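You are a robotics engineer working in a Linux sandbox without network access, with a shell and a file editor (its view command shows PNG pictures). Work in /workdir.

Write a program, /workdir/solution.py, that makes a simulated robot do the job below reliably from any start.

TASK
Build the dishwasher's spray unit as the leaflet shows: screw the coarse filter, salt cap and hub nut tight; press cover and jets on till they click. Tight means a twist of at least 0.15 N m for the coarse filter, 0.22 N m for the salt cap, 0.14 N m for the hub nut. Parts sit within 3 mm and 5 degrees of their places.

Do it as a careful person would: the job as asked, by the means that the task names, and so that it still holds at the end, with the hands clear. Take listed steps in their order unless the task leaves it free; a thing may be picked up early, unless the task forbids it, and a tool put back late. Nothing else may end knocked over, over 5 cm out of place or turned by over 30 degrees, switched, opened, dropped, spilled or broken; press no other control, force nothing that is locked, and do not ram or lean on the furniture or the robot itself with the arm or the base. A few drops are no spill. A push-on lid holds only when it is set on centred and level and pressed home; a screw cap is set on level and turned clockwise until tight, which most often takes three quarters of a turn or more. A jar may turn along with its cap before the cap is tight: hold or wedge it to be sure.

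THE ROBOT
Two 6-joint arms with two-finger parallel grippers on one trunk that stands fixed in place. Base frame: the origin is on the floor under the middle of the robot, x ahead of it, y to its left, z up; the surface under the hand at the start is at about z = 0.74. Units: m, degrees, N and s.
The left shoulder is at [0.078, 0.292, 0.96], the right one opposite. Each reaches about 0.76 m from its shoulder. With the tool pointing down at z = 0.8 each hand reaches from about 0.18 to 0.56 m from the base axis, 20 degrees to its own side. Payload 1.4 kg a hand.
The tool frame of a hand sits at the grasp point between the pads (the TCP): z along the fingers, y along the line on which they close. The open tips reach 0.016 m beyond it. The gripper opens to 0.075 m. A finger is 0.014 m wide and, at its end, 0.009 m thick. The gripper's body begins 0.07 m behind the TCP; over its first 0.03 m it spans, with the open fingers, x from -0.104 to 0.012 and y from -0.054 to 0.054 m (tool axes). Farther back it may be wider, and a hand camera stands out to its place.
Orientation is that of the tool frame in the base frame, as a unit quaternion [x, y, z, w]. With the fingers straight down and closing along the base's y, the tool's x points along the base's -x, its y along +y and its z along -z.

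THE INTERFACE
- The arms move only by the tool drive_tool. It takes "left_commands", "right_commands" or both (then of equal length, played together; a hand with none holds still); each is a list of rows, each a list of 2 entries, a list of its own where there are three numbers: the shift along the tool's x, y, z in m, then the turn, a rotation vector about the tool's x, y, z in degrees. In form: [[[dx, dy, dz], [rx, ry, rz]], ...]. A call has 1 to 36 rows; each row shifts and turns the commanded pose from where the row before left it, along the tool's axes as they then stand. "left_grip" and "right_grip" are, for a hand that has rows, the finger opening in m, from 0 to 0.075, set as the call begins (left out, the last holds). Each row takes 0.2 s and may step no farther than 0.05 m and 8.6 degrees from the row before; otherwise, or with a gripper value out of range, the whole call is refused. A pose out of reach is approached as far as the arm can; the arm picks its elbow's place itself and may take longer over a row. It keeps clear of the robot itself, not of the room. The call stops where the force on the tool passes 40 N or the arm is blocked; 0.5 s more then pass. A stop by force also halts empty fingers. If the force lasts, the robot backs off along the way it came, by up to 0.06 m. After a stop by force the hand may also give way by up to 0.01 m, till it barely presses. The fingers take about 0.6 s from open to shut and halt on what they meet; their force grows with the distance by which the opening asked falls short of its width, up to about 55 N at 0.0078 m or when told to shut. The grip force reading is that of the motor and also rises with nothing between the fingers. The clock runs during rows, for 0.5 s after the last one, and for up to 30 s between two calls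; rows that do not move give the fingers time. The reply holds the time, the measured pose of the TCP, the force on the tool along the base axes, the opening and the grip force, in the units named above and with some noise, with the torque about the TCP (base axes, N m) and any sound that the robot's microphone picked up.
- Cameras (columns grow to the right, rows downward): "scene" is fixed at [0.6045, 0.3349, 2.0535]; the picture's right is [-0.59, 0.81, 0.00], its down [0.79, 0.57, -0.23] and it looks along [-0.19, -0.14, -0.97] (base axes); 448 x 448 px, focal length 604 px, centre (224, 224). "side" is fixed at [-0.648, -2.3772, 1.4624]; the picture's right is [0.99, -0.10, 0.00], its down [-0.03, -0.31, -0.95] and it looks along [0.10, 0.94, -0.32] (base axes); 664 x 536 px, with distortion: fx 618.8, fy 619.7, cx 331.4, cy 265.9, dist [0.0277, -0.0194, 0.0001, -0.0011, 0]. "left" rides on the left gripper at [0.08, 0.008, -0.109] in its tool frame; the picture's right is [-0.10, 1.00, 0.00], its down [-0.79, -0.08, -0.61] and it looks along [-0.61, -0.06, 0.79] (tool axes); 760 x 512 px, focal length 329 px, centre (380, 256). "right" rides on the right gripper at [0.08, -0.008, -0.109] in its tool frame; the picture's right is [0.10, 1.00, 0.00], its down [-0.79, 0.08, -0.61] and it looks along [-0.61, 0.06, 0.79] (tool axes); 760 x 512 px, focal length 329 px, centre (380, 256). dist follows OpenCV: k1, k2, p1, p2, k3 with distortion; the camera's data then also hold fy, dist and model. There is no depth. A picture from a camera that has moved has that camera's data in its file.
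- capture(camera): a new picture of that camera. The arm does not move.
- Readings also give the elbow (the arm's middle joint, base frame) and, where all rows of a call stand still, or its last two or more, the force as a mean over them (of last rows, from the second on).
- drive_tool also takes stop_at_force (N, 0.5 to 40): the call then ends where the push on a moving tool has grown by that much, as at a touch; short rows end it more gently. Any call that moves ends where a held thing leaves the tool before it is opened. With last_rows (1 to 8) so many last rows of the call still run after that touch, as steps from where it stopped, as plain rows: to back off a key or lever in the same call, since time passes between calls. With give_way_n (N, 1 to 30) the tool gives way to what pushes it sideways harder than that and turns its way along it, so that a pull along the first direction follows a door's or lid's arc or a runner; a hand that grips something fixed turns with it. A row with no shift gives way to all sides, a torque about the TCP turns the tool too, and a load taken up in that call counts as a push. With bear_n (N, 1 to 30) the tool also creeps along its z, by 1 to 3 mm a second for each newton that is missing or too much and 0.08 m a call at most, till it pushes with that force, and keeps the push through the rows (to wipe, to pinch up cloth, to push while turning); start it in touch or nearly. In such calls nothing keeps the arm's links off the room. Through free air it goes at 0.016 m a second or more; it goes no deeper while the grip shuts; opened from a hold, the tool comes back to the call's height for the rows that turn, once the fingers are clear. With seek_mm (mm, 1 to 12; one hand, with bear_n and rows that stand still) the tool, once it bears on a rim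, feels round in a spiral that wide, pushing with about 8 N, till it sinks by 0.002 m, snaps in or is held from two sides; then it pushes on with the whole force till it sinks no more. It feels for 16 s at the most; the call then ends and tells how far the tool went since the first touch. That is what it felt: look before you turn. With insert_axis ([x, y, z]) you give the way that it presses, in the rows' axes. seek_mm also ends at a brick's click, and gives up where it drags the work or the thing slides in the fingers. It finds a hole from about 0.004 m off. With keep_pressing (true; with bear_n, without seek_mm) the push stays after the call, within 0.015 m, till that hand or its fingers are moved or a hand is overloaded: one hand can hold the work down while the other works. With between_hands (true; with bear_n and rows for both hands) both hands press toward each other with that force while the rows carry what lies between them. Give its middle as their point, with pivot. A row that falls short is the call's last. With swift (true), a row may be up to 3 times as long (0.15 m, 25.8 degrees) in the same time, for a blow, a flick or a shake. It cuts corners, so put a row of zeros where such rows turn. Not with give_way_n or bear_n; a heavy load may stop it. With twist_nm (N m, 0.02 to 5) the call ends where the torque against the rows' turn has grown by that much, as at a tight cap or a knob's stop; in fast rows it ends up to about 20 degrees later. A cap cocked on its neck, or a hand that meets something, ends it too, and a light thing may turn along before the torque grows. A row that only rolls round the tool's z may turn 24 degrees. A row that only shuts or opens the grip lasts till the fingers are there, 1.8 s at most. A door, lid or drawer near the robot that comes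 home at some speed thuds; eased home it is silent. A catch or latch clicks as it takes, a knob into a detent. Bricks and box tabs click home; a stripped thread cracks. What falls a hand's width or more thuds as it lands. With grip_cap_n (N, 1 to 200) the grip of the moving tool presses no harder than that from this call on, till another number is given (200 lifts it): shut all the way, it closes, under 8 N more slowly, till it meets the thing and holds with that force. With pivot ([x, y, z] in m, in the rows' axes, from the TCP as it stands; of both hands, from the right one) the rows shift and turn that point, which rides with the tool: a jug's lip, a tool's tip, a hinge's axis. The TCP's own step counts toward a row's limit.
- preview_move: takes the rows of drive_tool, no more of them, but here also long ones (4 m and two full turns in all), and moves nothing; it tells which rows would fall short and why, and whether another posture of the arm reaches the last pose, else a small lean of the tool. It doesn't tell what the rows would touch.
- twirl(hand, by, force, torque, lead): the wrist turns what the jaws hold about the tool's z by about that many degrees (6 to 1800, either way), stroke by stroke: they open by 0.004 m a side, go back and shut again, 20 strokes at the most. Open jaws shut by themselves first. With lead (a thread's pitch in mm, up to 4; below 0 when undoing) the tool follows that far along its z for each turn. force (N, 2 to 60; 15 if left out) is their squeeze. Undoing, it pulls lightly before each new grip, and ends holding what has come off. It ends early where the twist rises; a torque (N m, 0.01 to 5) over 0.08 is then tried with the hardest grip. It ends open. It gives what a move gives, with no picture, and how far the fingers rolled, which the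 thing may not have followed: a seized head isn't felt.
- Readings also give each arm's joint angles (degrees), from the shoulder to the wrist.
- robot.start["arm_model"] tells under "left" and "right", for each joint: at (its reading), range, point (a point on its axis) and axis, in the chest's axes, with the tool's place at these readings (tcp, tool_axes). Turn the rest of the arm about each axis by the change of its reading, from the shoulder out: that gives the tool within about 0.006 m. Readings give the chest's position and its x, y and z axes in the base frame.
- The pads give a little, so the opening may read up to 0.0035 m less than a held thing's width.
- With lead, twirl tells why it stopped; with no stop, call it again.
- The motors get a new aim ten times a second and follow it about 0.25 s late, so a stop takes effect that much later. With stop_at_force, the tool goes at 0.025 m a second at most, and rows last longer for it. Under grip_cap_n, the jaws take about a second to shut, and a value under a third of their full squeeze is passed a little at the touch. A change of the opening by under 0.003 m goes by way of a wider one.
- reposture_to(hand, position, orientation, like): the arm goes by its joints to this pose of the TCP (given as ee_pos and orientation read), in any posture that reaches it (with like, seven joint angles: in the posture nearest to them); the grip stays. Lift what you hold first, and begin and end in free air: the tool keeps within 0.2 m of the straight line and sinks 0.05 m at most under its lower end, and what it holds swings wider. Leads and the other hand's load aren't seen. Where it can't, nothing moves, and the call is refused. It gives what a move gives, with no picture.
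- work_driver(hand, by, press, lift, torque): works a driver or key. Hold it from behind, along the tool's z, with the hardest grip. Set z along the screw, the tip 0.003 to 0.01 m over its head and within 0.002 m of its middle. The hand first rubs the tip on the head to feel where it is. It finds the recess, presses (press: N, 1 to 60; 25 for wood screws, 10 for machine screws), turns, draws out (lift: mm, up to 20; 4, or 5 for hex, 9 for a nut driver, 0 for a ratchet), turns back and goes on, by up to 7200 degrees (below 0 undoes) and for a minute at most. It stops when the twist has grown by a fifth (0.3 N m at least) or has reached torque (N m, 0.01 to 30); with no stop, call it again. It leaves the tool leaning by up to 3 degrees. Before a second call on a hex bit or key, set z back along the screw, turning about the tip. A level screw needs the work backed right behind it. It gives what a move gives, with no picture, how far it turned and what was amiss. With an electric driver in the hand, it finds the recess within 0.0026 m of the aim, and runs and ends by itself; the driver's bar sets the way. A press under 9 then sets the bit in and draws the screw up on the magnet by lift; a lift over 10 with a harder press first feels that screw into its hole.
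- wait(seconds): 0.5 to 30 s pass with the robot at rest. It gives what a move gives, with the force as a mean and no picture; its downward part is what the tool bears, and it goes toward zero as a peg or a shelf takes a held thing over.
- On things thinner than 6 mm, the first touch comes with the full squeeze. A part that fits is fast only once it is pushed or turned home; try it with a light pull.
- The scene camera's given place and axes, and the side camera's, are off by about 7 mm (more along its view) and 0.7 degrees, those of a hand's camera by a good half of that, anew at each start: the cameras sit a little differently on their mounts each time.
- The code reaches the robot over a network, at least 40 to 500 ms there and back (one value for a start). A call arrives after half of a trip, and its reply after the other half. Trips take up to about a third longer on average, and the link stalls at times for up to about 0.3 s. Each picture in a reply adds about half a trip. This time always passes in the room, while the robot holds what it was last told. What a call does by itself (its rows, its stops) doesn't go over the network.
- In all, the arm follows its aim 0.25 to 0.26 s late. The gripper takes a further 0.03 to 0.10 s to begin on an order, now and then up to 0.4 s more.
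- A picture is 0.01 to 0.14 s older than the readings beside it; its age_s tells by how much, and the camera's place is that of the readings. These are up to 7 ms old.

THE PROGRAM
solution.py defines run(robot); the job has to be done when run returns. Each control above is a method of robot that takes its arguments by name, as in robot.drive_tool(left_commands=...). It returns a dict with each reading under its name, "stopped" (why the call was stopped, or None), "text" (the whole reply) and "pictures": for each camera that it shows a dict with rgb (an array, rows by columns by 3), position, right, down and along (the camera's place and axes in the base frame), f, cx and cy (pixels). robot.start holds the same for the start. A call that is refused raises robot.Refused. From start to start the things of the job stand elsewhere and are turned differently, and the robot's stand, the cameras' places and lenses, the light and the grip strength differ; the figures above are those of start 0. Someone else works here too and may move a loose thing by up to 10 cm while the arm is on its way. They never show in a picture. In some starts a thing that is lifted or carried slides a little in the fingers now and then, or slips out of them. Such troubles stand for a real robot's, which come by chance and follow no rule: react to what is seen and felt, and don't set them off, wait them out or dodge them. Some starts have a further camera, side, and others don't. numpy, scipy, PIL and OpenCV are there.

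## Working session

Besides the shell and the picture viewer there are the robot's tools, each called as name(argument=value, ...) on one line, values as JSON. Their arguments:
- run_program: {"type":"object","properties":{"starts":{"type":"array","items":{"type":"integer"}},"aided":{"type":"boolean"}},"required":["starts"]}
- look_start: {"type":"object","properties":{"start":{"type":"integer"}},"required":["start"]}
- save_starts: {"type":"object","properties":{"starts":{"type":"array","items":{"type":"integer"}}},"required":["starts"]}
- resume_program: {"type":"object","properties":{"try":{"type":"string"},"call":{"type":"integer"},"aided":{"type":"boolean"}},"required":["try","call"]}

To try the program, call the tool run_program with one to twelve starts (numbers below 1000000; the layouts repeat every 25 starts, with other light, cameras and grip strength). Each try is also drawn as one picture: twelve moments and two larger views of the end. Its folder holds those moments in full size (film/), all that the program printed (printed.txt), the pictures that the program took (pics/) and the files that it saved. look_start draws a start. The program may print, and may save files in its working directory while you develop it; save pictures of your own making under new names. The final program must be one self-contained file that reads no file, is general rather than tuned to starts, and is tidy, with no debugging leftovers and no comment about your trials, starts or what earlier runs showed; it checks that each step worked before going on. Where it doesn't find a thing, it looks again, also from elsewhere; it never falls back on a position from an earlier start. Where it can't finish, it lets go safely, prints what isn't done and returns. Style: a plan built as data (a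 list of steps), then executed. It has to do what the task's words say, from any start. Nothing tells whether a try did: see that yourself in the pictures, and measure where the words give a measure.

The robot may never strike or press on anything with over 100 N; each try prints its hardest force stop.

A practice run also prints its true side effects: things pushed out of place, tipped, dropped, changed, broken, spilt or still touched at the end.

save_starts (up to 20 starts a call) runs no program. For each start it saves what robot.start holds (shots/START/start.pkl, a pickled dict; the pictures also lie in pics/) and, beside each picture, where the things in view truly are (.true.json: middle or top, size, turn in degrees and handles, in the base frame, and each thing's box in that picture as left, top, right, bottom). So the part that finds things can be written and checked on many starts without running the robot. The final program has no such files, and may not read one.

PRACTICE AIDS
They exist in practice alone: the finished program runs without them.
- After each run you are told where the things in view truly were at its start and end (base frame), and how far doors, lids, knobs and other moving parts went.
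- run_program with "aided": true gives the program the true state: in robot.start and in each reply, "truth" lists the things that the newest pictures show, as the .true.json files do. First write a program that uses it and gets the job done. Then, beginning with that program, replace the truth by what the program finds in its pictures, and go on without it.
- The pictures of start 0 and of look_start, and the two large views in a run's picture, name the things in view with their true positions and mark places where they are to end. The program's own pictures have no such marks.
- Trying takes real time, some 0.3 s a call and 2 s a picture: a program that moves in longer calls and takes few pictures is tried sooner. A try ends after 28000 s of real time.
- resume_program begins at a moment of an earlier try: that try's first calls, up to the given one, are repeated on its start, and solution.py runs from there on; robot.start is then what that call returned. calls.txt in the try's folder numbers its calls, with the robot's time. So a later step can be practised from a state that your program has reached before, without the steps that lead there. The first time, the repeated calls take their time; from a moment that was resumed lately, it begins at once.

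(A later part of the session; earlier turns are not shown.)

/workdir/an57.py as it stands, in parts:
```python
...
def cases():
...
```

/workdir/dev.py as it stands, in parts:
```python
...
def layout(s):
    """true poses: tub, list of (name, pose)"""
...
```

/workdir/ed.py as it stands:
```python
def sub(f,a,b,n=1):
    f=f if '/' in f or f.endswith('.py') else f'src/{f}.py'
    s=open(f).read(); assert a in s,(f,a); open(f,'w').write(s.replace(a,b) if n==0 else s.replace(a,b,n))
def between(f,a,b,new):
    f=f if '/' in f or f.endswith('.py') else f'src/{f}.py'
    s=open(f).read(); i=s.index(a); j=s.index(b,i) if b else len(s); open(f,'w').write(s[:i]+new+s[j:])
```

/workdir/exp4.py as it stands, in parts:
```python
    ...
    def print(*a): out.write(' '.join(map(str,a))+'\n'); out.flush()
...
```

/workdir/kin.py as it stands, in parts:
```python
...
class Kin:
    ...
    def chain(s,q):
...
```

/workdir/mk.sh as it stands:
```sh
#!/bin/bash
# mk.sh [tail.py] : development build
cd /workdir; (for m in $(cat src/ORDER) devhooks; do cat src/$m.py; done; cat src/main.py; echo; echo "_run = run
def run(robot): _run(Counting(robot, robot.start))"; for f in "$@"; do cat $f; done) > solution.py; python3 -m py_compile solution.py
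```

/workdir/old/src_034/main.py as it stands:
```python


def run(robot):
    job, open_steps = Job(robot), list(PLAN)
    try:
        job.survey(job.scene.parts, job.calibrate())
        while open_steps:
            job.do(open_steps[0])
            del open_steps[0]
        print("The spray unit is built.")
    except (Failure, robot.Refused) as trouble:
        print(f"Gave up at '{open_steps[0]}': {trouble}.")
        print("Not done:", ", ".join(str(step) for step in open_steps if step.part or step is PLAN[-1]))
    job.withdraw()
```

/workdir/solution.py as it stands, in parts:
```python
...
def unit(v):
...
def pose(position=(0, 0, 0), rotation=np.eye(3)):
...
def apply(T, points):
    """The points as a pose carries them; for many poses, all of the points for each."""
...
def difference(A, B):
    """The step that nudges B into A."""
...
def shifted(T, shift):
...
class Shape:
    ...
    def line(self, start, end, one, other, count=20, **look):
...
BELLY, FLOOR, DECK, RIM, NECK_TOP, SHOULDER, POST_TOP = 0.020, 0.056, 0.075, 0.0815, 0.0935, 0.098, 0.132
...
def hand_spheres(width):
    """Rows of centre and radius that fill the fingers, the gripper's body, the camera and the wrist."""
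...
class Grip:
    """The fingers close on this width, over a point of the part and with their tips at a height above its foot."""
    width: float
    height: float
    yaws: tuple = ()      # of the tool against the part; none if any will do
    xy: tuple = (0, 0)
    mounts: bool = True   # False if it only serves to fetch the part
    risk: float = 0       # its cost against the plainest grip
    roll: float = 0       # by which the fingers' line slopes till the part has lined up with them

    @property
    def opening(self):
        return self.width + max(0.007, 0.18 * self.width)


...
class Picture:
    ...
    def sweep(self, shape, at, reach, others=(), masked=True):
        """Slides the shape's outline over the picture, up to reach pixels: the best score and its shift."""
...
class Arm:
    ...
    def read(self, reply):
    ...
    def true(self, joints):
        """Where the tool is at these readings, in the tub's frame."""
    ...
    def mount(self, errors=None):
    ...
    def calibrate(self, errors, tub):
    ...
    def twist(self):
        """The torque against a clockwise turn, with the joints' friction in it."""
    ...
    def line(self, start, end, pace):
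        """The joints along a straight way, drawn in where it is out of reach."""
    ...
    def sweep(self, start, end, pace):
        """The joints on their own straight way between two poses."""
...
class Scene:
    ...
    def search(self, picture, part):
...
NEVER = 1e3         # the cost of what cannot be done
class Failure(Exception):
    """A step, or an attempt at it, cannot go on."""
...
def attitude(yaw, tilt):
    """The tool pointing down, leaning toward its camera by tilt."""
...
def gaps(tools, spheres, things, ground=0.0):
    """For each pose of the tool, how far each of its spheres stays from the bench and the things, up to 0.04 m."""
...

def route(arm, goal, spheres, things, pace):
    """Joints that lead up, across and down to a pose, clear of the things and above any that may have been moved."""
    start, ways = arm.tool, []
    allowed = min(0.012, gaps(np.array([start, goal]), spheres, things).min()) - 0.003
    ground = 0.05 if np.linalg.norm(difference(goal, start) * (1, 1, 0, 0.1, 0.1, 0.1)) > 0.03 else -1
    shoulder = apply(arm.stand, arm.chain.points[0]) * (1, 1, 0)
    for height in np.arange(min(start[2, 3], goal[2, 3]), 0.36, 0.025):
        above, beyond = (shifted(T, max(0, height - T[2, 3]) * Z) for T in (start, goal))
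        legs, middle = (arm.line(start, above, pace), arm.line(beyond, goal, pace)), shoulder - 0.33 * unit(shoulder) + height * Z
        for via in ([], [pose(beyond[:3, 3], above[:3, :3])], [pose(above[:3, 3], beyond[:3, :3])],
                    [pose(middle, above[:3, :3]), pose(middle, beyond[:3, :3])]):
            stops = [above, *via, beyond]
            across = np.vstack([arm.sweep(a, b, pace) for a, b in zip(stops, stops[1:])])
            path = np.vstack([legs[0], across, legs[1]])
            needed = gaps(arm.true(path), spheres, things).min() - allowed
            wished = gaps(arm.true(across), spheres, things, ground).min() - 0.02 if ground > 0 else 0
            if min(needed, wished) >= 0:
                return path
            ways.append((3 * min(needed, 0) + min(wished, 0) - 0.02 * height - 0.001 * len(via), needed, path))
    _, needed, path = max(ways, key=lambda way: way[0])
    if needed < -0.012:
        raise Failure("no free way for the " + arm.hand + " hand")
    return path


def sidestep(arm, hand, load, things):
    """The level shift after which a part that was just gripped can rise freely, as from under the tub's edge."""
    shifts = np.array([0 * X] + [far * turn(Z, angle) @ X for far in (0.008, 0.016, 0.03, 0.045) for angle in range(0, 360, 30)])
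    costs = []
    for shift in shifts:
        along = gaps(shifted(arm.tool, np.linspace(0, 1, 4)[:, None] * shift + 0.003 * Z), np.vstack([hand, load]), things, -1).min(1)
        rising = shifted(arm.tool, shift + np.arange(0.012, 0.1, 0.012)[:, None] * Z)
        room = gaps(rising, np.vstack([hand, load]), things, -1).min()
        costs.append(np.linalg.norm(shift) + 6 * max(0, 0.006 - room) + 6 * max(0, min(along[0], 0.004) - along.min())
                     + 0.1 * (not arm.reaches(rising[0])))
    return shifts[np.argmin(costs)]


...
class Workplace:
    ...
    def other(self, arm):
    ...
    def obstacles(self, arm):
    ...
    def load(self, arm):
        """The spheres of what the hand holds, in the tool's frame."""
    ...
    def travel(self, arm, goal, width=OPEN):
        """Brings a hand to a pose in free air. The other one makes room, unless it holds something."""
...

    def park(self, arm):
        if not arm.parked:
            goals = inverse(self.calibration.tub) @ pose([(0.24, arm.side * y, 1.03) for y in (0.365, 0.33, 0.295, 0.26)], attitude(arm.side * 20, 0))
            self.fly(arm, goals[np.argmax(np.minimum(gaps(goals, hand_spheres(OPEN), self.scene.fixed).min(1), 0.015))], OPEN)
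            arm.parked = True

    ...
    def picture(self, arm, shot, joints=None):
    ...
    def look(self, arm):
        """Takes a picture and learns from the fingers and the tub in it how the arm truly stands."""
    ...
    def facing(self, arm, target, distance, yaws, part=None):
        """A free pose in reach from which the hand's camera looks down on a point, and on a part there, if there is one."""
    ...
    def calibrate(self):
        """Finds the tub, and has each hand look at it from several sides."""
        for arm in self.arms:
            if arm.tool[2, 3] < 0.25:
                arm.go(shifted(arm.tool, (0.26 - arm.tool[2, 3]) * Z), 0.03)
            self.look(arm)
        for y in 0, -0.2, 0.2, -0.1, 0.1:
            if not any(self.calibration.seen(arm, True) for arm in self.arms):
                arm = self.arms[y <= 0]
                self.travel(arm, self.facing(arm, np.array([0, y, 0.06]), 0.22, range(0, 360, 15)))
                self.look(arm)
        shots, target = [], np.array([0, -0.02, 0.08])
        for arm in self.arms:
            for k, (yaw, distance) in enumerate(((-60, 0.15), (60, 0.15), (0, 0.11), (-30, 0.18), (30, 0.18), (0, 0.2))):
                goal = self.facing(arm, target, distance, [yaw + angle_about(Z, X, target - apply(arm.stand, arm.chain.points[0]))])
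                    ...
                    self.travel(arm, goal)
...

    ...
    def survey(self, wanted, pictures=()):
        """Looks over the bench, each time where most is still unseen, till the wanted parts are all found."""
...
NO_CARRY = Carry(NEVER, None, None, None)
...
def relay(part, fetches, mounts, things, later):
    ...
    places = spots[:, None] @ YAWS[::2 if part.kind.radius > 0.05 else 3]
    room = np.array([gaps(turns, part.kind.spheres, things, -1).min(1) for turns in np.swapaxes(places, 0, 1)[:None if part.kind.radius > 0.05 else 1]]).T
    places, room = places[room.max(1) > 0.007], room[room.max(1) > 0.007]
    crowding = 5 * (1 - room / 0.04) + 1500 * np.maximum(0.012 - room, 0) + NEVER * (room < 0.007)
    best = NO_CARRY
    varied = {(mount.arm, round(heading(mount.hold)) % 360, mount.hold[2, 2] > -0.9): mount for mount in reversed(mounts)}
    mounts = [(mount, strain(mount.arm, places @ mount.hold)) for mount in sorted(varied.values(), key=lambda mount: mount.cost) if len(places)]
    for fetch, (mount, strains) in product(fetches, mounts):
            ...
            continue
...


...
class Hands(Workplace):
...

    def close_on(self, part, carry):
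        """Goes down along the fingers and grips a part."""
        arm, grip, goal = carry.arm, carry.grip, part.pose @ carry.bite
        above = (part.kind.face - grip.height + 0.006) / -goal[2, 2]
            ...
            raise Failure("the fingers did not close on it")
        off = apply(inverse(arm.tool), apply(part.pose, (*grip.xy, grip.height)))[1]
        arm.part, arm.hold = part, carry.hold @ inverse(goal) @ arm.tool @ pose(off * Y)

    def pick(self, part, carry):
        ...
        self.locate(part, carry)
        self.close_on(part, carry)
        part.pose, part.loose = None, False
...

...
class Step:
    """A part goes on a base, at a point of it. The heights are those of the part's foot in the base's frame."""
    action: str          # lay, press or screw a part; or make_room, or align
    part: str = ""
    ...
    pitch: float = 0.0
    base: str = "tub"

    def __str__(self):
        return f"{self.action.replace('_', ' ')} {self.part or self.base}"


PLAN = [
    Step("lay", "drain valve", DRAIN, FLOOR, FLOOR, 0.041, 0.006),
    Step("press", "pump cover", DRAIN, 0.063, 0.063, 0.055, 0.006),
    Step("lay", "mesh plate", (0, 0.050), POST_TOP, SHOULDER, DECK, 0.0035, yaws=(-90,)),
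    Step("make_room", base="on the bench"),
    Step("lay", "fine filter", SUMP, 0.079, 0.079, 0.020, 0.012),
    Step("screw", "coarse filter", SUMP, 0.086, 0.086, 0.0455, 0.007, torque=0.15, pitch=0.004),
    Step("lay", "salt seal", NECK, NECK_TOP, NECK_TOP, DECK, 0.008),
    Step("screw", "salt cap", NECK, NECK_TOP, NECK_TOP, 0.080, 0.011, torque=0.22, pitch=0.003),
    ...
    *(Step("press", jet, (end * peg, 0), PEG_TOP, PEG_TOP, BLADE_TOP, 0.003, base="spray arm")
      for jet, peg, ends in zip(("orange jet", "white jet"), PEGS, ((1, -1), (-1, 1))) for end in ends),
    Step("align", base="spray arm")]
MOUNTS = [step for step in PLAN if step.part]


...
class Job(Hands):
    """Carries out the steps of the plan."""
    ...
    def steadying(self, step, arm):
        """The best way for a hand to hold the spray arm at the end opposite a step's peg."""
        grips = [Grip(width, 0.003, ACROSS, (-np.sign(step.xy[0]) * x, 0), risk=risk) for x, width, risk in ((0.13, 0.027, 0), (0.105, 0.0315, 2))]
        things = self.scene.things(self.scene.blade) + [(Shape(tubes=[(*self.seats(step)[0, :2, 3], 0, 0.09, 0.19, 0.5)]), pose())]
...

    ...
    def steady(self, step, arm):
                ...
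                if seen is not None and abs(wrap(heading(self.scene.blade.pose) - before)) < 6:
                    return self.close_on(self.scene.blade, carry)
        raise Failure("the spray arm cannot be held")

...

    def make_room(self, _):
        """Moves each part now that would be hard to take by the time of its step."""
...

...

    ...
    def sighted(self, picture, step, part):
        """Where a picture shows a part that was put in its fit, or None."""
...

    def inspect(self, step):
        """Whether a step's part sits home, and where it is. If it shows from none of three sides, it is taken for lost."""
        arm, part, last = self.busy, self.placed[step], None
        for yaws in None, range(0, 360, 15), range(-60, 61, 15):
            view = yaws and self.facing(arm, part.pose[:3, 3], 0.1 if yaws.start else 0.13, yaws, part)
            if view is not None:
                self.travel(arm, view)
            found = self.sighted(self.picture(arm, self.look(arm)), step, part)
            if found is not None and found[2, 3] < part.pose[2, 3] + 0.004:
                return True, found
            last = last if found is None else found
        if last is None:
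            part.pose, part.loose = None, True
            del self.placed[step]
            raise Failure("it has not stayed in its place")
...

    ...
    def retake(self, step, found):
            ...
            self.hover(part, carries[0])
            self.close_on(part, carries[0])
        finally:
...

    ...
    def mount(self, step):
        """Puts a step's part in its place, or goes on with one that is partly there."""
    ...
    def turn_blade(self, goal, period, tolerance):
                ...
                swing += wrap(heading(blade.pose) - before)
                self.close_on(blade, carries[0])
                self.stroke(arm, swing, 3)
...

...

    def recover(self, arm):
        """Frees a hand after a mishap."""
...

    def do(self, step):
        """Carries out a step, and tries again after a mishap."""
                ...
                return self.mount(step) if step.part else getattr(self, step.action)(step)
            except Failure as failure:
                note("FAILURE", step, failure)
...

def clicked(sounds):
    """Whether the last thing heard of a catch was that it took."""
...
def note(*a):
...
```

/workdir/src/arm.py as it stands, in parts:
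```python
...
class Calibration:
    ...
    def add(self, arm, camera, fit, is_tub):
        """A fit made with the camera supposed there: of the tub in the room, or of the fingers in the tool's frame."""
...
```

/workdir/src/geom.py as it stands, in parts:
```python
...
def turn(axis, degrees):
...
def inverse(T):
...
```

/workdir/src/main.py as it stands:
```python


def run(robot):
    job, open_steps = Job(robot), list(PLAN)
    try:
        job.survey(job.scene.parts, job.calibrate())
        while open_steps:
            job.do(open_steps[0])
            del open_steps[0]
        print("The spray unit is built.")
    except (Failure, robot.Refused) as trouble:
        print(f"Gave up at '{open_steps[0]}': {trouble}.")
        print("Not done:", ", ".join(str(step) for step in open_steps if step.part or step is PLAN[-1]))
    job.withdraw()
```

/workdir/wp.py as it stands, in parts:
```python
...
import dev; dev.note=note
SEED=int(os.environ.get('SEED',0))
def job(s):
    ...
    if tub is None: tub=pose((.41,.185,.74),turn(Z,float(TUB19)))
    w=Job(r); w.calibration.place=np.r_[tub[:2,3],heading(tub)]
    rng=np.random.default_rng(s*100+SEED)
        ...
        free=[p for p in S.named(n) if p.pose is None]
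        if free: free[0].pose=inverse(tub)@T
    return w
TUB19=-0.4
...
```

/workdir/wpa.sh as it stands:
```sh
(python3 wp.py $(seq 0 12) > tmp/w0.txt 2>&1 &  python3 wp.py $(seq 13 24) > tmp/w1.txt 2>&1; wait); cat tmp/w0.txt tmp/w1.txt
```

```bash
cd /workdir; grep -l "left the tool\|slipped" runs/*/notes.txt; grep -h -B3 "STOP.*left the tool\|slipped" runs/03*/notes.txt | grep -v "look\|survey" | sed 's/Grip(.*roll=\([-0-9]*\))/r\1/' | cut -c1-150; ls runs | cut -c1-3 | uniq -c | tail -12
```

```text
runs/025_start2/notes.txt
runs/028_start13/notes.txt
runs/028_start15/notes.txt
runs/029_start18/notes.txt
runs/033_start9/notes.txt
runs/036_start105/notes.txt
runs/037_start114/notes.txt
[132 298s] down None [-0.2  0.1 -0.7 -0.1  0.  -0.2]
[133 299s] shut 0.0454 30.6 [ 0.9  0.7 -0.6 -0.3  0.1 -0.1]
[134 302s] lifted 0.0454 [0. 0. 0.] []
[135 304s] STOP stopped in row 10 (left hand): the held thing left the tool; the commanded pose is now the measured one
--
[519 1110s] down [-0.2  0.   0.3 -0.2 -0.4 -0.2]
[520 1112s] shut 0.045 32.2 [-1.6  0.2 -1.5 -0.1  0.1 -0.2]
[521 1114s] lifted 0.045 [0. 0. 0.] []
[522 1117s] STOP stopped in row 9 (left hand): the held thing left the tool; the commanded pose is now the measured one
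--
[458 812s] down [ 0.2 -0.3  1.   0.1  0.1 -0.2]
[459 813s] shut 0.045 32.0 [ 0.7  0.7  1.1  0.  -0.  -0.1]
[461 817s] lifted 0.045 [-0.01 -0.01  0.  ] []
[462 820s] STOP stopped in row 9 (left hand): the held thing left the tool; the commanded pose is now the measured one
--
[474 842s] down [-0.4  0.3  0.2  0.1 -0.  -0.4]
[475 843s] shut 0.0451 32.1 [-0.2  0.4 -1.1  0.1 -0.  -0.4]
[476 845s] lifted 0.0451 [0. 0. 0.] []
[477 849s] STOP stopped in row 9 (left hand): the held thing left the tool; the commanded pose is now the measured one
      1 026
      2 027
      4 028
      5 029
      2 030
      1 031
      8 032
      8 033
     10 034
      4 035
     12 036
     12 037
```

```bash
cd /workdir; for r in 025_start2 028_start13 028_start15 029_start18 033_start9 036_start105 037_start114; do echo "## $r"; grep "=====\|left the tool\|slipped" runs/$r/notes.txt | sed 's/Grip(.*roll=\([-0-9]*\))/r\1/' | grep -B1 "left the tool\|slipped" | cut -c1-190; done; echo; grep -h "===== spray arm" runs/03[4-7]*/notes.txt | sed 's/Grip(width=\([0-9.]*\).*roll=\([-0-9]*\))/w\1/' | cut -d' ' -f6- | awk '{print}' | head -70
```

```text
## 025_start2
[154 299s] ===== coarse filter False 5.2 right [ 223.5 -318.     0.     0.    -0.  -177.5] [ -40. -200.    0.   -0.   -0. -100.]
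[168 329s] FAILURE the right hand was stopped on its way: stopped in row 12 (right hand): the held thing left the tool; the commanded pose is now the measured one
## 028_start13
[114 234s] ===== hub nut True 2.3 left [  19.2 -200.3    0.     0.     0.   -39.5] [  0.   0. 123.   0.   0.  40.]
[202 500s] STOP stopped in row 12 (left hand): the held thing left the tool; the commanded pose is now the measured one
## 028_start15
[116 253s] ===== hub nut True 2.5 left [ -81.5 -180.9    0.    -0.    -0.  -110.2] [  0.   0. 123.   0.   0.  30.]
[219 543s] STOP stopped in row 4 (left hand): the held thing left the tool; the commanded pose is now the measured one
## 029_start18
[99 220s] ===== hub nut True 3.8 right [ -76.4 -323.     0.     0.    -0.    70. ] [  0.   0. 123.   0.   0. 170.]
[202 511s] FAILURE it slipped from the fingers
## 033_start9
[120 270s] ===== spray arm 23.7 left r0 tilt 34 0 [210.8 279.9   0.    0.    0.   36.2] [  0.   0. 107.]
[135 304s] STOP stopped in row 10 (left hand): the held thing left the tool; the commanded pose is now the measured one
[135 304s] FAILURE lay spray arm the left hand was stopped on its way: stopped in row 10 (left hand): the held thing left the tool; the commanded pose is now the measured one
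## 036_start105
[509 1084s] ===== spray arm 3.5 left r0 tilt 0 0 [178.6 207.    0.2   0.   -0.   83.5] [  0.   0. 107.]
[522 1117s] STOP stopped in row 9 (left hand): the held thing left the tool; the commanded pose is now the measured one
[522 1117s] FAILURE lay spray arm the left hand was stopped on its way: stopped in row 9 (left hand): the held thing left the tool; the commanded pose is now the measured one
## 037_start114
[439 788s] ===== spray arm 3.2 left r0 tilt 0 0 [117.6 252.8   0.    0.   -0.  103.8] [  0.   0. 107.]
[462 820s] STOP stopped in row 9 (left hand): the held thing left the tool; the commanded pose is now the measured one
[462 820s] FAILURE lay spray arm the left hand was stopped on its way: stopped in row 9 (left hand): the held thing left the tool; the commanded pose is now the measured one
[465 827s] ===== spray arm 3.2 left r0 tilt 0 0 [ 94.8 233.4   0.    0.   -0.  102.7] [  0.   0. 107.]
[477 849s] STOP stopped in row 9 (left hand): the held thing left the tool; the commanded pose is now the measured one
[477 849s] FAILURE lay spray arm the left hand was stopped on its way: stopped in row 9 (left hand): the held thing left the tool; the commanded pose is now the measured one

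3.1 left w0.046 tilt 0 0 [220.2 132.7   0.    0.   -0.   88. ] [  0.   0. 107.]
3.2 left w0.046 tilt 0 0 [222.1 131.5   0.6   0.   -0.   87.8] [  0.   0. 107.]
5.9 left w0.046 tilt 10 0 [192.8 211.    0.    0.   -0.  110.7] [  0.   0. 107.]
3.2 left w0.046 tilt 0 0 [215.3 226.3   0.    0.   -0.   79.2] [  0.   0. 107.]
3.4 left w0.046 tilt 0 0 [198.5 142.6   1.3   0.   -0.   87.8] [  0.   0. 107.]
3.6 left w0.046 tilt 0 0 [199.9 191.7   0.2   0.   -0.   88.1] [  0.   0. 107.]
3.4 left w0.046 tilt 0 0 [170.2 197.1   0.    0.   -0.   80.1] [  0.   0. 107.]
3.1 left w0.046 tilt 0 0 [220.6 132.8   0.    0.   -0.   87.9] [  0.   0. 107.]
3.2 left w0.046 tilt 0 0 [216.  225.7   0.    0.   -0.   79.1] [  0.   0. 107.]
3.9 left w0.046 tilt 0 0 [-88.9 249.7   0.    0.   -0.   95.2] [  0.   0. 107.]
3.6 left w0.046 tilt 0 0 [199.7 192.1   1.    0.    0.   88. ] [  0.   0. 107.]
3.4 left w0.046 tilt 0 0 [170.3 197.3   1.    0.   -0.   80.1] [  0.   0. 107.]
3.3 left w0.046 tilt 0 0 [167.3 251.2   0.    0.   -0.  116.5] [  0.   0. 107.]
15.2 left w0.0077 tilt 34 0 [210.4 170.    0.7   0.   -0.   85.4] [ -9. 280.   0.]
3.3 left w0.046 tilt 0 0 [ -3.4 283.3   0.    0.    0.  156.3] [  0.   0. 107.]
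3.1 left w0.046 tilt 0 0 [146.8 159.2   0.4   0.    0.   98.3] [  0.   0. 107.]
3.5 left w0.046 tilt 0 0 [178.6 207.    0.2   0.   -0.   83.5] [  0.   0. 107.]
3.4 left w0.046 tilt 0 0 [176.8 205.6   1.4   0.    0.   77.8] [  0.   0. 107.]
14.7 left w0.0077 tilt 29 0 [217.3 238.5   0.    0.   -0.   86.4] [-49. 260.   0.]
3.1 left w0.046 tilt 0 0 [-47. 260.  -0.   0.   0.  36.] [  0.   0. 107.]
16.2 left w0.0077 tilt 34 0 [205.8 203.1   0.    0.   -0.   93.6] [-89. 220.   0.]
3.2 left w0.046 tilt 0 0 [-86.4 218.9  -0.    0.    0.   12.3] [  0.   0. 107.]
11.4 left w0.046 tilt 21 0 [205.9 210.    0.    0.   -0.   79.5] [-89. 280.   0.]
3.1 left w0.046 tilt 0 0 [-87.6 279.7  -0.    0.    0.  -23.9] [  0.   0. 107.]
13.0 left w0.0077 tilt 21 0 [205.1 170.5   1.1   0.   -0.   86.5] [ 51. 260.   0.]
3.2 left w0.046 tilt 0 0 [ 53.3 259.6   0.    0.    0.  144. ] [  0.   0. 107.]
22.1 right w0.0275 tilt 25 0 [182.3 240.5   0.    0.   -0.   93.9] [211. -80.   0.]
3.0 right w0.046 tilt 0 0 [210.7 -82.9  -0.    0.    0.   84.1] [  0.   0. 107.]
9.9 right w0.046 tilt 20 0 [212.1 -71.7   0.2   0.   -0.   84.7] [  0.   0. 107.]
3.2 left w0.046 tilt 0 0 [215.7 225.4   0.    0.   -0.   79.1] [  0.   0. 107.]
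3.3 left w0.046 tilt 0 0 [170.4 197.5   0.    0.   -0.   80.1] [  0.   0. 107.]
13.8 left w0.0077 tilt 25 0 [223.3 220.6   0.    0.   -0.   90.2] [-49. 240.   0.]
3.0 left w0.046 tilt 0 0 [-47.9 239.6   0.    0.    0.   24.4] [  0.   0. 107.]
11.7 left w0.0077 tilt 14 0 [190.5 232.    0.    0.   -0.   79.4] [ -9. 260.   0.]
3.0 left w0.046 tilt 0 0 [ -6.5 259.9   0.    0.    0.   24.3] [  0.   0. 107.]
13.2 left w0.0077 tilt 21 0 [209.4 161.2   0.    0.   -0.   83.9] [-89. 220.   0.]
3.0 left w0.046 tilt 0 0 [-88.5 219.5   0.    0.    0.   23.6] [  0.   0. 107.]
3.2 left w0.046 tilt 0 0 [223.  131.    0.    0.   -0.   87.7] [  0.   0. 107.]
3.2 left w0.046 tilt 0 0 [117.6 252.8   0.    0.   -0.  103.8] [  0.   0. 107.]
3.2 left w0.046 tilt 0 0 [ 94.8 233.4   0.    0.   -0.  102.7] [  0.   0. 107.]
4.6 left w0.046 tilt 0 0 [174.  251.8   0.    0.    0.  104.1] [  0.   0. 107.]
5.9 left w0.046 tilt 10 0 [192.6 211.7   0.    0.    0.  110.7] [  0.   0. 107.]
3.1 left w0.046 tilt 0 0 [174.5 211.9   0.    0.    0.   88.5] [  0.   0. 107.]
13.1 left w0.0077 tilt 21 0 [216.8 215.8   0.    0.   -0.   94.6] [-89. 240.   0.]
3.0 left w0.046 tilt 0 0 [-87.4 239.    0.    0.    0.   35.7] [  0.   0. 107.]
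3.3 left w0.046 tilt 0 0 [199.1 141.8   0.    0.   -0.   87.7] [  0.   0. 107.]
12.7 left w0.0077 tilt 21 0 [200.6 190.8   0.    0.   -0.   81.8] [-49. 220.   0.]
3.1 left w0.046 tilt 0 0 [-48.8 219.5   0.    0.    0.   12.2] [  0.   0. 107.]
```

```bash
cd /workdir; cp -r src old/src_037; cp solution.py old/solution_037.py; cat > tmp/e.py <<'E'
from ed import *
sub('parts','''    roll: float = 0       # by which the fingers' line slopes till the part has lined up with them
''','''    roll: float = 0       # by which the fingers' line slopes till the part has lined up with them
    spare: float = 0.007  # by which the fingers open wider, at the least
''')
sub('parts',"max(0.007, 0.18 * self.width)","max(self.spare, 0.18 * self.width)")
sub('mount',"0), risk=risk) for x, width, risk in","0), risk=risk, spare=0.018) for x, width, risk in")
sub('mount',"NECK_TOP, NECK_TOP, DECK, 0.008)","NECK_TOP, NECK_TOP, DECK, 0.012)")
sub('mount',"return self.close_on(self.scene.blade, carry)","return self.close_on(self.scene.blade, seen, carry)")
sub('mount',"self.close_on(part, carries[0])","self.close_on(part, part.pose, carries[0])")
sub('mount',"self.close_on(blade, carries[0])","self.close_on(blade, blade.pose, carries[0])")
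sub('skills',"self.close_on(part, carry)","self.close_on(part, part.pose, carry)")
sub('skills','''def close_on(self, part, carry):
        """Goes down along the fingers and grips a part."""
        arm, grip, goal = carry.arm, carry.grip, part.pose @ carry.bite''','''def close_on(self, part, at, carry):
        """Goes down along the fingers and grips a part that stands there."""
        arm, grip, goal = carry.arm, carry.grip, at @ carry.bite''')
sub('skills',"apply(part.pose, (*grip.xy, grip.height))","apply(at, (*grip.xy, grip.height))")
between('planner',"def route(","def sidestep(",'''def route(arm, goal, spheres, things, pace):
    """Joints that lead up, across and down to a pose, clear of the things and above any that may have been moved.

    Where something overhangs an end of the way, the hand leaves or comes in aslant.
    """
    start, ways = arm.tool, []
    allowed = min(0.012, gaps(np.array([start, goal]), spheres, things).min()) - 0.003
    ground = 0.05 if np.linalg.norm(difference(goal, start) * (1, 1, 0, 0.1, 0.1, 0.1)) > 0.03 else -1
    shoulder = apply(arm.stand, arm.chain.points[0]) * (1, 1, 0)
    for rises in (1, 1), (1, 0.02), (0.02, 1):
        for height in np.arange(min(start[2, 3], goal[2, 3]), 0.36, 0.025):
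            above, beyond = (shifted(T, np.clip(height - T[2, 3], 0, rise) * Z) for T, rise in zip((start, goal), rises))
            legs, middle = (arm.line(start, above, pace), arm.line(beyond, goal, pace)), shoulder - 0.33 * unit(shoulder) + height * Z
            for via in ([], [pose(beyond[:3, 3], above[:3, :3])], [pose(above[:3, 3], beyond[:3, :3])],
                        [pose(middle, above[:3, :3]), pose(middle, beyond[:3, :3])]):
                stops = [above, *via, beyond]
                across = np.vstack([arm.sweep(a, b, pace) for a, b in zip(stops, stops[1:])])
                path = np.vstack([legs[0], across, legs[1]])
                needed = gaps(arm.true(path), spheres, things).min() - allowed
                wished = gaps(arm.true(across), spheres, things, ground).min() - 0.02 if ground > 0 else 0
                if min(needed, wished) >= 0:
                    return path
                ways.append((3 * min(needed, 0) + min(wished, 0) - 0.02 * height - 0.001 * len(via), needed, path))
        _, needed, path = max(ways, key=lambda way: way[0])
        if needed > -0.004:
            break
    if needed < -0.012:
        raise Failure("no free way for the " + arm.hand + " hand")
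    return path


''')
sub('skills','''    room = np.array([gaps(turns, part.kind.spheres, things, -1).min(1) for turns in np.swapaxes(places, 0, 1)[:None if part.kind.radius > 0.05 else 1]]).T
    places, room = places[room.max(1) > 0.007], room[room.max(1) > 0.007]
    crowding = 5 * (1 - room / 0.04) + 1500 * np.maximum(0.012 - room, 0) + NEVER * (room < 0.007)
''','''
    def clearance(places):
        turns = np.swapaxes(places, 0, 1)[:None if part.kind.radius > 0.05 else 1]
        return np.transpose([gaps(turn, part.kind.spheres, things, -1).min(1) for turn in turns])
    room = clearance(places)
    places, room = places[room.max(1) > 0.007], room[room.max(1) > 0.007]
    if not len(places):
        return NO_CARRY
    roofed = clearance(shifted(places, 0.07 * Z)) < 0.004
    crowding = 5 * (1 - room / 0.04) + 1500 * np.maximum(0.012 - room, 0) + 12 * roofed + NEVER * (room < 0.007)
''')
sub('skills',"key=lambda mount: mount.cost) if len(places)]","key=lambda mount: mount.cost)]")
sub('skills',"[gaps(turn, part.kind.spheres, things, -1).min(1) for turn in turns]","[gaps(alike, part.kind.spheres, things, -1).min(1) for alike in turns]")
E
PYTHONPATH=. python3 tmp/e.py; cat >> an57.py <<'E'
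for w,arm,goal in cases():
    sp=np.vstack([hand_spheres(arm.width),w.load(arm)]); things=w.obstacles(arm); t=time.process_time()
    p=route(arm,goal,sp,things,.03); T=arm.true(p); print(time.process_time()-t,len(p),np.round(gaps(T,sp,things).min(1)*1000),np.round(T[:,2,3]*1000))
E
python3 an57.py | tail -12
```

```text
0.329 [28, -12, [17], [39, 17], [40, 17], [40, 40, 17]]
0.354 [28, -11, [25], [40, 25], [40, 25], [40, 40, 25]]
park 0 [ -68.6 -550.7  290.    31.1  177.3    0. ] [ 0.31  0.19 -0.12]
L14 [ 33.3 276.4   0.    0.   -0.   35.2] [  0.  50.  78.   0.   0. -90.] [  6.2 -36.   22.4   0.  160.    0. ]
0.9959040789999989 65 [ 10.  10.  10.  10.  10.  10.  10.  13.  24.  40.  40.  40.  40.  34.  26.  25.  24.  24.  23.  23.  23.  23.  23.  24.  24.  25.  25.  26.  26.  27.  28.  28.  28.  28.  29.  28.  29.  29.  29.
  28.  28.  28.  28.  27.  27.  27.  27.  27.  27.  28.  29.  29.  30.  30.  30.  29.  27.  29.  29.  27.  24.  23.  11. -12. -15.] [ 59.  76. 101. 129. 154. 171. 177. 177. 177. 177. 177. 177. 177. 177. 177. 177. 177. 177. 177. 177. 177. 177. 177. 177. 177. 177. 177. 177. 177. 177. 177. 177. 177. 177. 177. 178. 178. 178. 178.
 178. 177. 177. 177. 177. 177. 177. 177. 177. 177. 177. 177. 177. 177. 177. 177. 179. 181. 183. 183. 181. 179. 177. 166. 142. 130.]
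park 1 [-170.5  294.1  290.    31.5 -177.2   -0. ] [ 0.41  0.04 -0.14]
r11t34 [ 265.8 -277.5    0.    -0.    -0.     6. ] [-90.8 220.    0.    0.    0.   72. ] [ -6.2   0.   74.2   0.  146.    0. ]
1.653426402000001 69 [28. 31. 38. 40. 40. 40. 40. 40. 40. 40. 40. 40. 40. 40. 40. 40. 40. 40. 40. 40. 40. 40. 40. 40. 40. 40. 40. 40. 40. 40. 40. 40. 40. 40. 40. 40. 40. 40. 40. 40. 40. 40. 40. 40. 40. 40. 40. 40. 40.
 40. 40. 40. 40. 40. 40. 40. 40. 40. 40. 40. 39. 21. 10. 12. 14. 19. 21. 27. 30.] [108. 119. 137. 160. 185. 209. 232. 251. 267. 278. 285. 287. 288. 291. 295. 300. 306. 312. 319. 324. 329. 332. 334. 334. 334. 333. 332. 330. 329. 329. 329. 328. 328. 327. 326. 325. 324. 324. 324.
 324. 325. 325. 326. 327. 328. 329. 329. 329. 329. 328. 325. 322. 316. 309. 298. 286. 270. 253. 233. 213. 193. 175. 158. 144. 133. 126. 124. 114. 104.]
```

```bash
cd /workdir; grep -c "not stayed\|does not sit" runs/03[4-7]*/notes.txt | grep -v ":0"; cat > tmp/e.py <<'E'
from ed import *
sub('job','''    def park(self, arm):
        if not arm.parked:''','''    def park(self, arm, outward=20):
        if not arm.parked:''')
sub('job',"attitude(arm.side * 20, 0))","attitude(arm.side * outward, 0))")
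sub('job','''                arm = self.arms[y <= 0]
                self.travel(arm, self.facing(arm, np.array([0, y, 0.06]), 0.22, range(0, 360, 15)))
                self.look(arm)
''','''                arm = self.arms[y <= 0]
                view = self.facing(arm, np.array([0, y, 0.06]), 0.22, range(0, 360, 15))
                if view is not None:
                    self.travel(arm, view)
                    self.look(arm)
''')
sub('mount',"# lay, press or screw a part; or make_room, or align","# lay, press or screw a part; else the name of a method of the job")
sub('mount','''    base: str = "tub"
''','''    base: str = "tub"
    needed: bool = True  # False if the job can go on without it
''')
sub('mount','''PLAN = [
''','''PLAN = [
    Step("look_over", base="the bench"),
''')
sub('mount','''Step("make_room", base="on the bench")''','''Step("make_room", base="on the bench", needed=False)''')
sub('mount','''for end in ends),
    Step("align", base="spray arm")]''','''for end in ends),
    Step("align", base="spray arm"),
    Step("check", base="spray arm"),
    Step("align", base="spray arm")]   # putting a jet back turns the spray arm again''')
sub('mount','''    def make_room(self, _):''','''    def look_over(self, _):
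        self.survey(self.scene.parts, self.calibrate())

    def make_room(self, _):''')
between('mount',"    def inspect(self, step):","        if last is None:",'''    def inspect(self, step):
        """Whether a step's part sits home, and where it is. If it shows from none of four sides, it is taken for lost."""
        part, last, all_round = self.placed[step], None, range(0, 360, 15)
        for arm, yaws, distance in (self.busy, (), 0), (self.busy, all_round, 0.13), (self.busy, range(-60, 61, 15), 0.1), (self.other(self.busy), all_round, 0.13):
            if yaws:
                view = self.facing(arm, part.pose[:3, 3], distance, yaws, part)
                if view is None:
                    continue
                self.travel(arm, view)
            found = self.sighted(self.picture(arm, self.look(arm)), step, part)
            if found is not None and found[2, 3] < part.pose[2, 3] + 0.004:
                return True, found
            last = last if found is None else found
''')
sub('mount','''    def recover(self, arm):''','''    def check(self, step):
        """Looks again at all that was put on a base, and puts back what has come off since."""
        for earlier in reversed(MOUNTS):
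            if earlier.base == step.base:
                self.mount(earlier)

    def recover(self, arm):''')
between('mount',"            except Failure as failure:","def clicked",'''            except Exception as mishap:
                note("FAILURE", step, mishap, "" if isinstance(mishap, Failure) else __import__("traceback").format_exc())
                print(f"Mishap at '{step}': {mishap}.")
                patience -= 3 if isinstance(mishap, Missing) else 1
        if step.needed:
            raise Failure(f"Gave up at '{step}'.")

    def withdraw(self):
        """Sets down whatever the hands still hold and takes them clear of the work."""
        for action, arm in product((self.recover, lambda arm: self.park(arm, -35)), self.arms):
            try:
                action(arm)
            except Exception as mishap:
                print(f"The {arm.hand} hand could not withdraw: {mishap}.")


''')
open('src/main.py','w').write('''

def run(robot):
    job, open_steps = Job(robot), list(PLAN)
    try:
        while open_steps:
            job.do(open_steps[0])
            del open_steps[0]
        print("The spray unit is built.")
    except Failure as failure:
        print(failure, "Not done:", ", ".join(str(step) for step in open_steps if step.needed))
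    job.withdraw()
''')
E
PYTHONPATH=. python3 tmp/e.py; cat > fin.py <<'E'
"""final build: src without the development notes"""
import re,sys
head=open('src/HEAD').read()
s=''.join(open(f'src/{m}.py').read() for m in open('src/ORDER').read().split()+['main'])
s=''.join(l for l in s.splitlines(True) if not re.match(r'\s*(note|snap)\(|\s*if more or stopped: note\(',l))
assert not re.search(r'\b(note|snap|mm|said)\(',s)
open(sys.argv[1] if len(sys.argv)>1 else 'solution.py','w').write(head+s); compile(head+s,'s','exec')
E
cat > src/HEAD <<'E'
"""Builds the dishwasher's spray unit by working through PLAN.

Everything is found by fitting edge models to the hand cameras' pictures. The same pictures, with the
tub as a target, calibrate both arms. Each part is looked at before it is gripped, in the hand, and in
its place; a press has to click and a screw has to pass its twist. After a mishap the step is tried again.
"""
E
python3 fin.py tmp/final.py; wc tmp/final.py; ./mk.sh
```

```text
  2067  13341 108890 tmp/final.py
```

```bash
cd /workdir; cat > lint.py <<'E'
import ast,sys,re,builtins
src=open(sys.argv[1]).read(); t=ast.parse(src)
words=re.findall(r'\w+',src)
from collections import Counter
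C=Counter(words)
top=set(dir(builtins))
for n in ast.walk(t):
    if isinstance(n,(ast.FunctionDef,ast.ClassDef)):
        top.add(n.name)
        if C[n.name]<2 and not n.name.startswith('__') and n.name!='run': print('unused def',n.name)
    if isinstance(n,ast.Name) and isinstance(n.ctx,ast.Store):
        top.add(n.id)
        if C[n.id]<2: print('unused name',n.id,n.lineno)
    if isinstance(n,ast.arg): top.add(n.arg)
    if isinstance(n,ast.ExceptHandler) and n.name: top.add(n.name)
    if isinstance(n,ast.alias):
        top.add(n.asname or n.name)
        if C[n.asname or n.name]<2: print('unused import',n.name)
    if isinstance(n,ast.Attribute) and isinstance(n.ctx,ast.Store) and C[n.attr]<2: print('unused attr',n.attr)
for n in ast.walk(t):
    if isinstance(n,ast.Name) and isinstance(n.ctx,ast.Load) and n.id not in top: print('undefined',n.id,n.lineno)
    if isinstance(n,ast.FunctionDef):
        st={m.id for m in ast.walk(n) if isinstance(m,ast.Name) and isinstance(m.ctx,ast.Store)}|{a.arg for a in n.args.args}; ld={m.id for m in ast.walk(n) if isinstance(m,ast.Name) and isinstance(m.ctx,ast.Load)}
        u=st-ld-{'_','self'}
        if u: print('unused in',n.name,u)
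print('longest line',max(map(len,src.splitlines())),sum(len(l)>150 for l in src.splitlines()))
E
python3 lint.py tmp/final.py; python3 - <<'E'
s=open('wp.py').read()
s=s.replace("    w=Job(r); w.cal","    own=tub\n    if MIX:\n        tub=layout((s+MIX)%25)[0]\n        if tub is None: tub=pose((.41,.185,.74),turn(Z,float(TUB19)))\n    w=Job(r); w.cal").replace("free[0].pose=inverse(tub)@T","free[0].pose=inverse(own)@T").replace("SEED=int(","MIX=int(os.environ.get('MIX',0))\nSEED=int(")
open('wp.py','w').write(s)
E
time bash wpa.sh
```

```text
longest line 166 9
0 33s mesh:L11 [ >fine:l7 RAKE [-93.  42.] [[-108.0, 43.0], [-111.0, 43.0], [-111.0, 193.0], [-68.0, 218.0]]  ] >coarse:l9t29 salt:R13t20s150 >orange:r10 white:R10
1 15s [ ] coarse:L11t20 salt:R8t10s150 >white:r7
2 20s [ ] >coarse:r6 salt:R10t20 >orange:l7 >white:r7
3 43s >pump:r11 [ >orange:r9 ] >fine:r13t43 >fine:l12t39 >coarse:l19h salt:R7t10s150 >bearing:r14 >spray:l16t34P >hub:r9 >orange:r6 >white:r8
4 50s >mesh:l23W mesh:L14 [ >fine:r8 >fine:l3 RAKE [-97.  55.] [[-111.0, 56.0], [-111.0, 56.0], [-111.0, 191.0], [-68.0, 216.0]]  >fine:l2 RAKE [-106.  -15.] [[-111.0, -15.0], [-111.0, -15.0], [-111.0, -120.0], [-86.0, -163.0]]  ] coarse:L6t10 salt:R6t10s150 >white:r11 >white:r12
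5 30s >pump:l21r-15 [ >orange:r41 ] >fine:r12 coarse:L7t10 salt:R6t10s150 hub:L11t20 >white:l10 >white:r7
6 30s mesh:L10 [ >fine:l9 RAKE [-101.   55.] [[-111.0, 55.0], [-111.0, 55.0], [-111.0, 190.0], [-68.0, 215.0]]  ] >coarse:r9 salt:R6t10s150 white:L11
7 26s drain:R11 >pump:l17t34 [ >white:r10 ] >fine:r16t39 coarse:L6t10 salt:R7t10s150 >hub:r7 >orange:r7 >white:r12t34
8 32s >pump:r8 [ >white:l19a3 ] >fine:l10t29 >coarse:r8 salt:L5s150 >bearing:r11 >spray:l14P >hub:r11t29
9 26s [ ] >coarse:r12t34 >salt:r12t29 salt:L4s150 >bearing:r12 >spray:l14P >orange:r10 >white:r7
10 32s >pump:r18h mesh:L10 [ >fine:l15 RAKE [-127.   39.] [[-112.0, 39.0], [-111.0, 39.0], [-111.0, 204.0], [-68.0, 229.0]]  ] >coarse:r11 salt:R6s70 hub:R6t10 >white:r8
11 28s drain:R11 [ ] >fine:l11t34 >coarse:r12t29 >salt:r14t29 salt:L4s150 >spray:l12P >orange:r10 >white:r7
12 29s drain:R11 >pump:r18t34 >mesh:l13 [ ] >coarse:r9 >salt:r11 salt:L4s150 >spray:l13P >hub:r7 >orange:l13t34 >white:r8
13 22s mesh:L14 [ >white:l12 ] salt:R10t20 >hub:r7 >orange:l8
14 25s pump:L12 [ ] >coarse:l13t39 >salt:r12t34 salt:L4s150 >hub:r7 >orange:r13 >white:r7
15 28s >pump:l15t34 [ ] fine:L11 >coarse:r9 salt:R8s70 >hub:r8 >orange:r9 >white:r7
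16 36s >drain:r17t39 >pump:r22t39h pump:R27t34 [ >salt:l12 ] >fine:l14t43 coarse:L6t10 salt:L5t10 >bearing:r12 >spray:l15t34P >hub:r8 >white:r7
17 36s >mesh:l12 [ ] >fine:l11t34 >coarse:l6 salt:L4s150 >bearing:r11 >spray:l13P >hub:r7 >orange:r13a3
18 26s mesh:L14 [ >orange:l13 ] >coarse:r8 salt:R6s70 hub:R6t10 >white:r8
19 24s >drain:r6 [ ] >coarse:l13t39 salt:R14t20s70 >spray:l14P >white:r7
20 34s >pump:r9 mesh:L14 [ >fine:l8t29 RAKE [ 91. -32.] [[106.0, -32.0], [107.0, -32.0], [122.0, -32.0], [147.0, -32.0]]  ] coarse:L7t10 >salt:r12t34 salt:L4s150 >spray:l13P >hub:r7 white:R15
21 15s pump:L13 [ ] >salt:r11t29 salt:L4s150
22 34s >pump:r15h >mesh:l43t43 mesh:L32t34W [ ] >coarse:r12 coarse:R6t10 salt:R6s70 >spray:r24t29P TURN180 >orange:r13 TURN360
23 33s >mesh:l13 mesh:L10 [ ] >fine:r12t34 >coarse:r12t34 salt:R5s110 >spray:l13P hub:R8t10 >orange:r15a3 >orange:r11t29 >white:r12 >white:r8
24 17s [ ] salt:L10t20 >hub:r11 >orange:r6 >white:r7
real	7m11.269s
user	11m56.493s
sys	0m9.331s
```

```bash
cd /workdir; ./mk.sh; cp -r src tmp/src_038; (for m in 3 7 11; do MIX=$m SEED=$m nice python3 wp.py $(seq 0 24) > tmp/mix$m.txt 2>&1; done) > /dev/null 2>&1 &
sleep 1
```

```text
(no output)
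```

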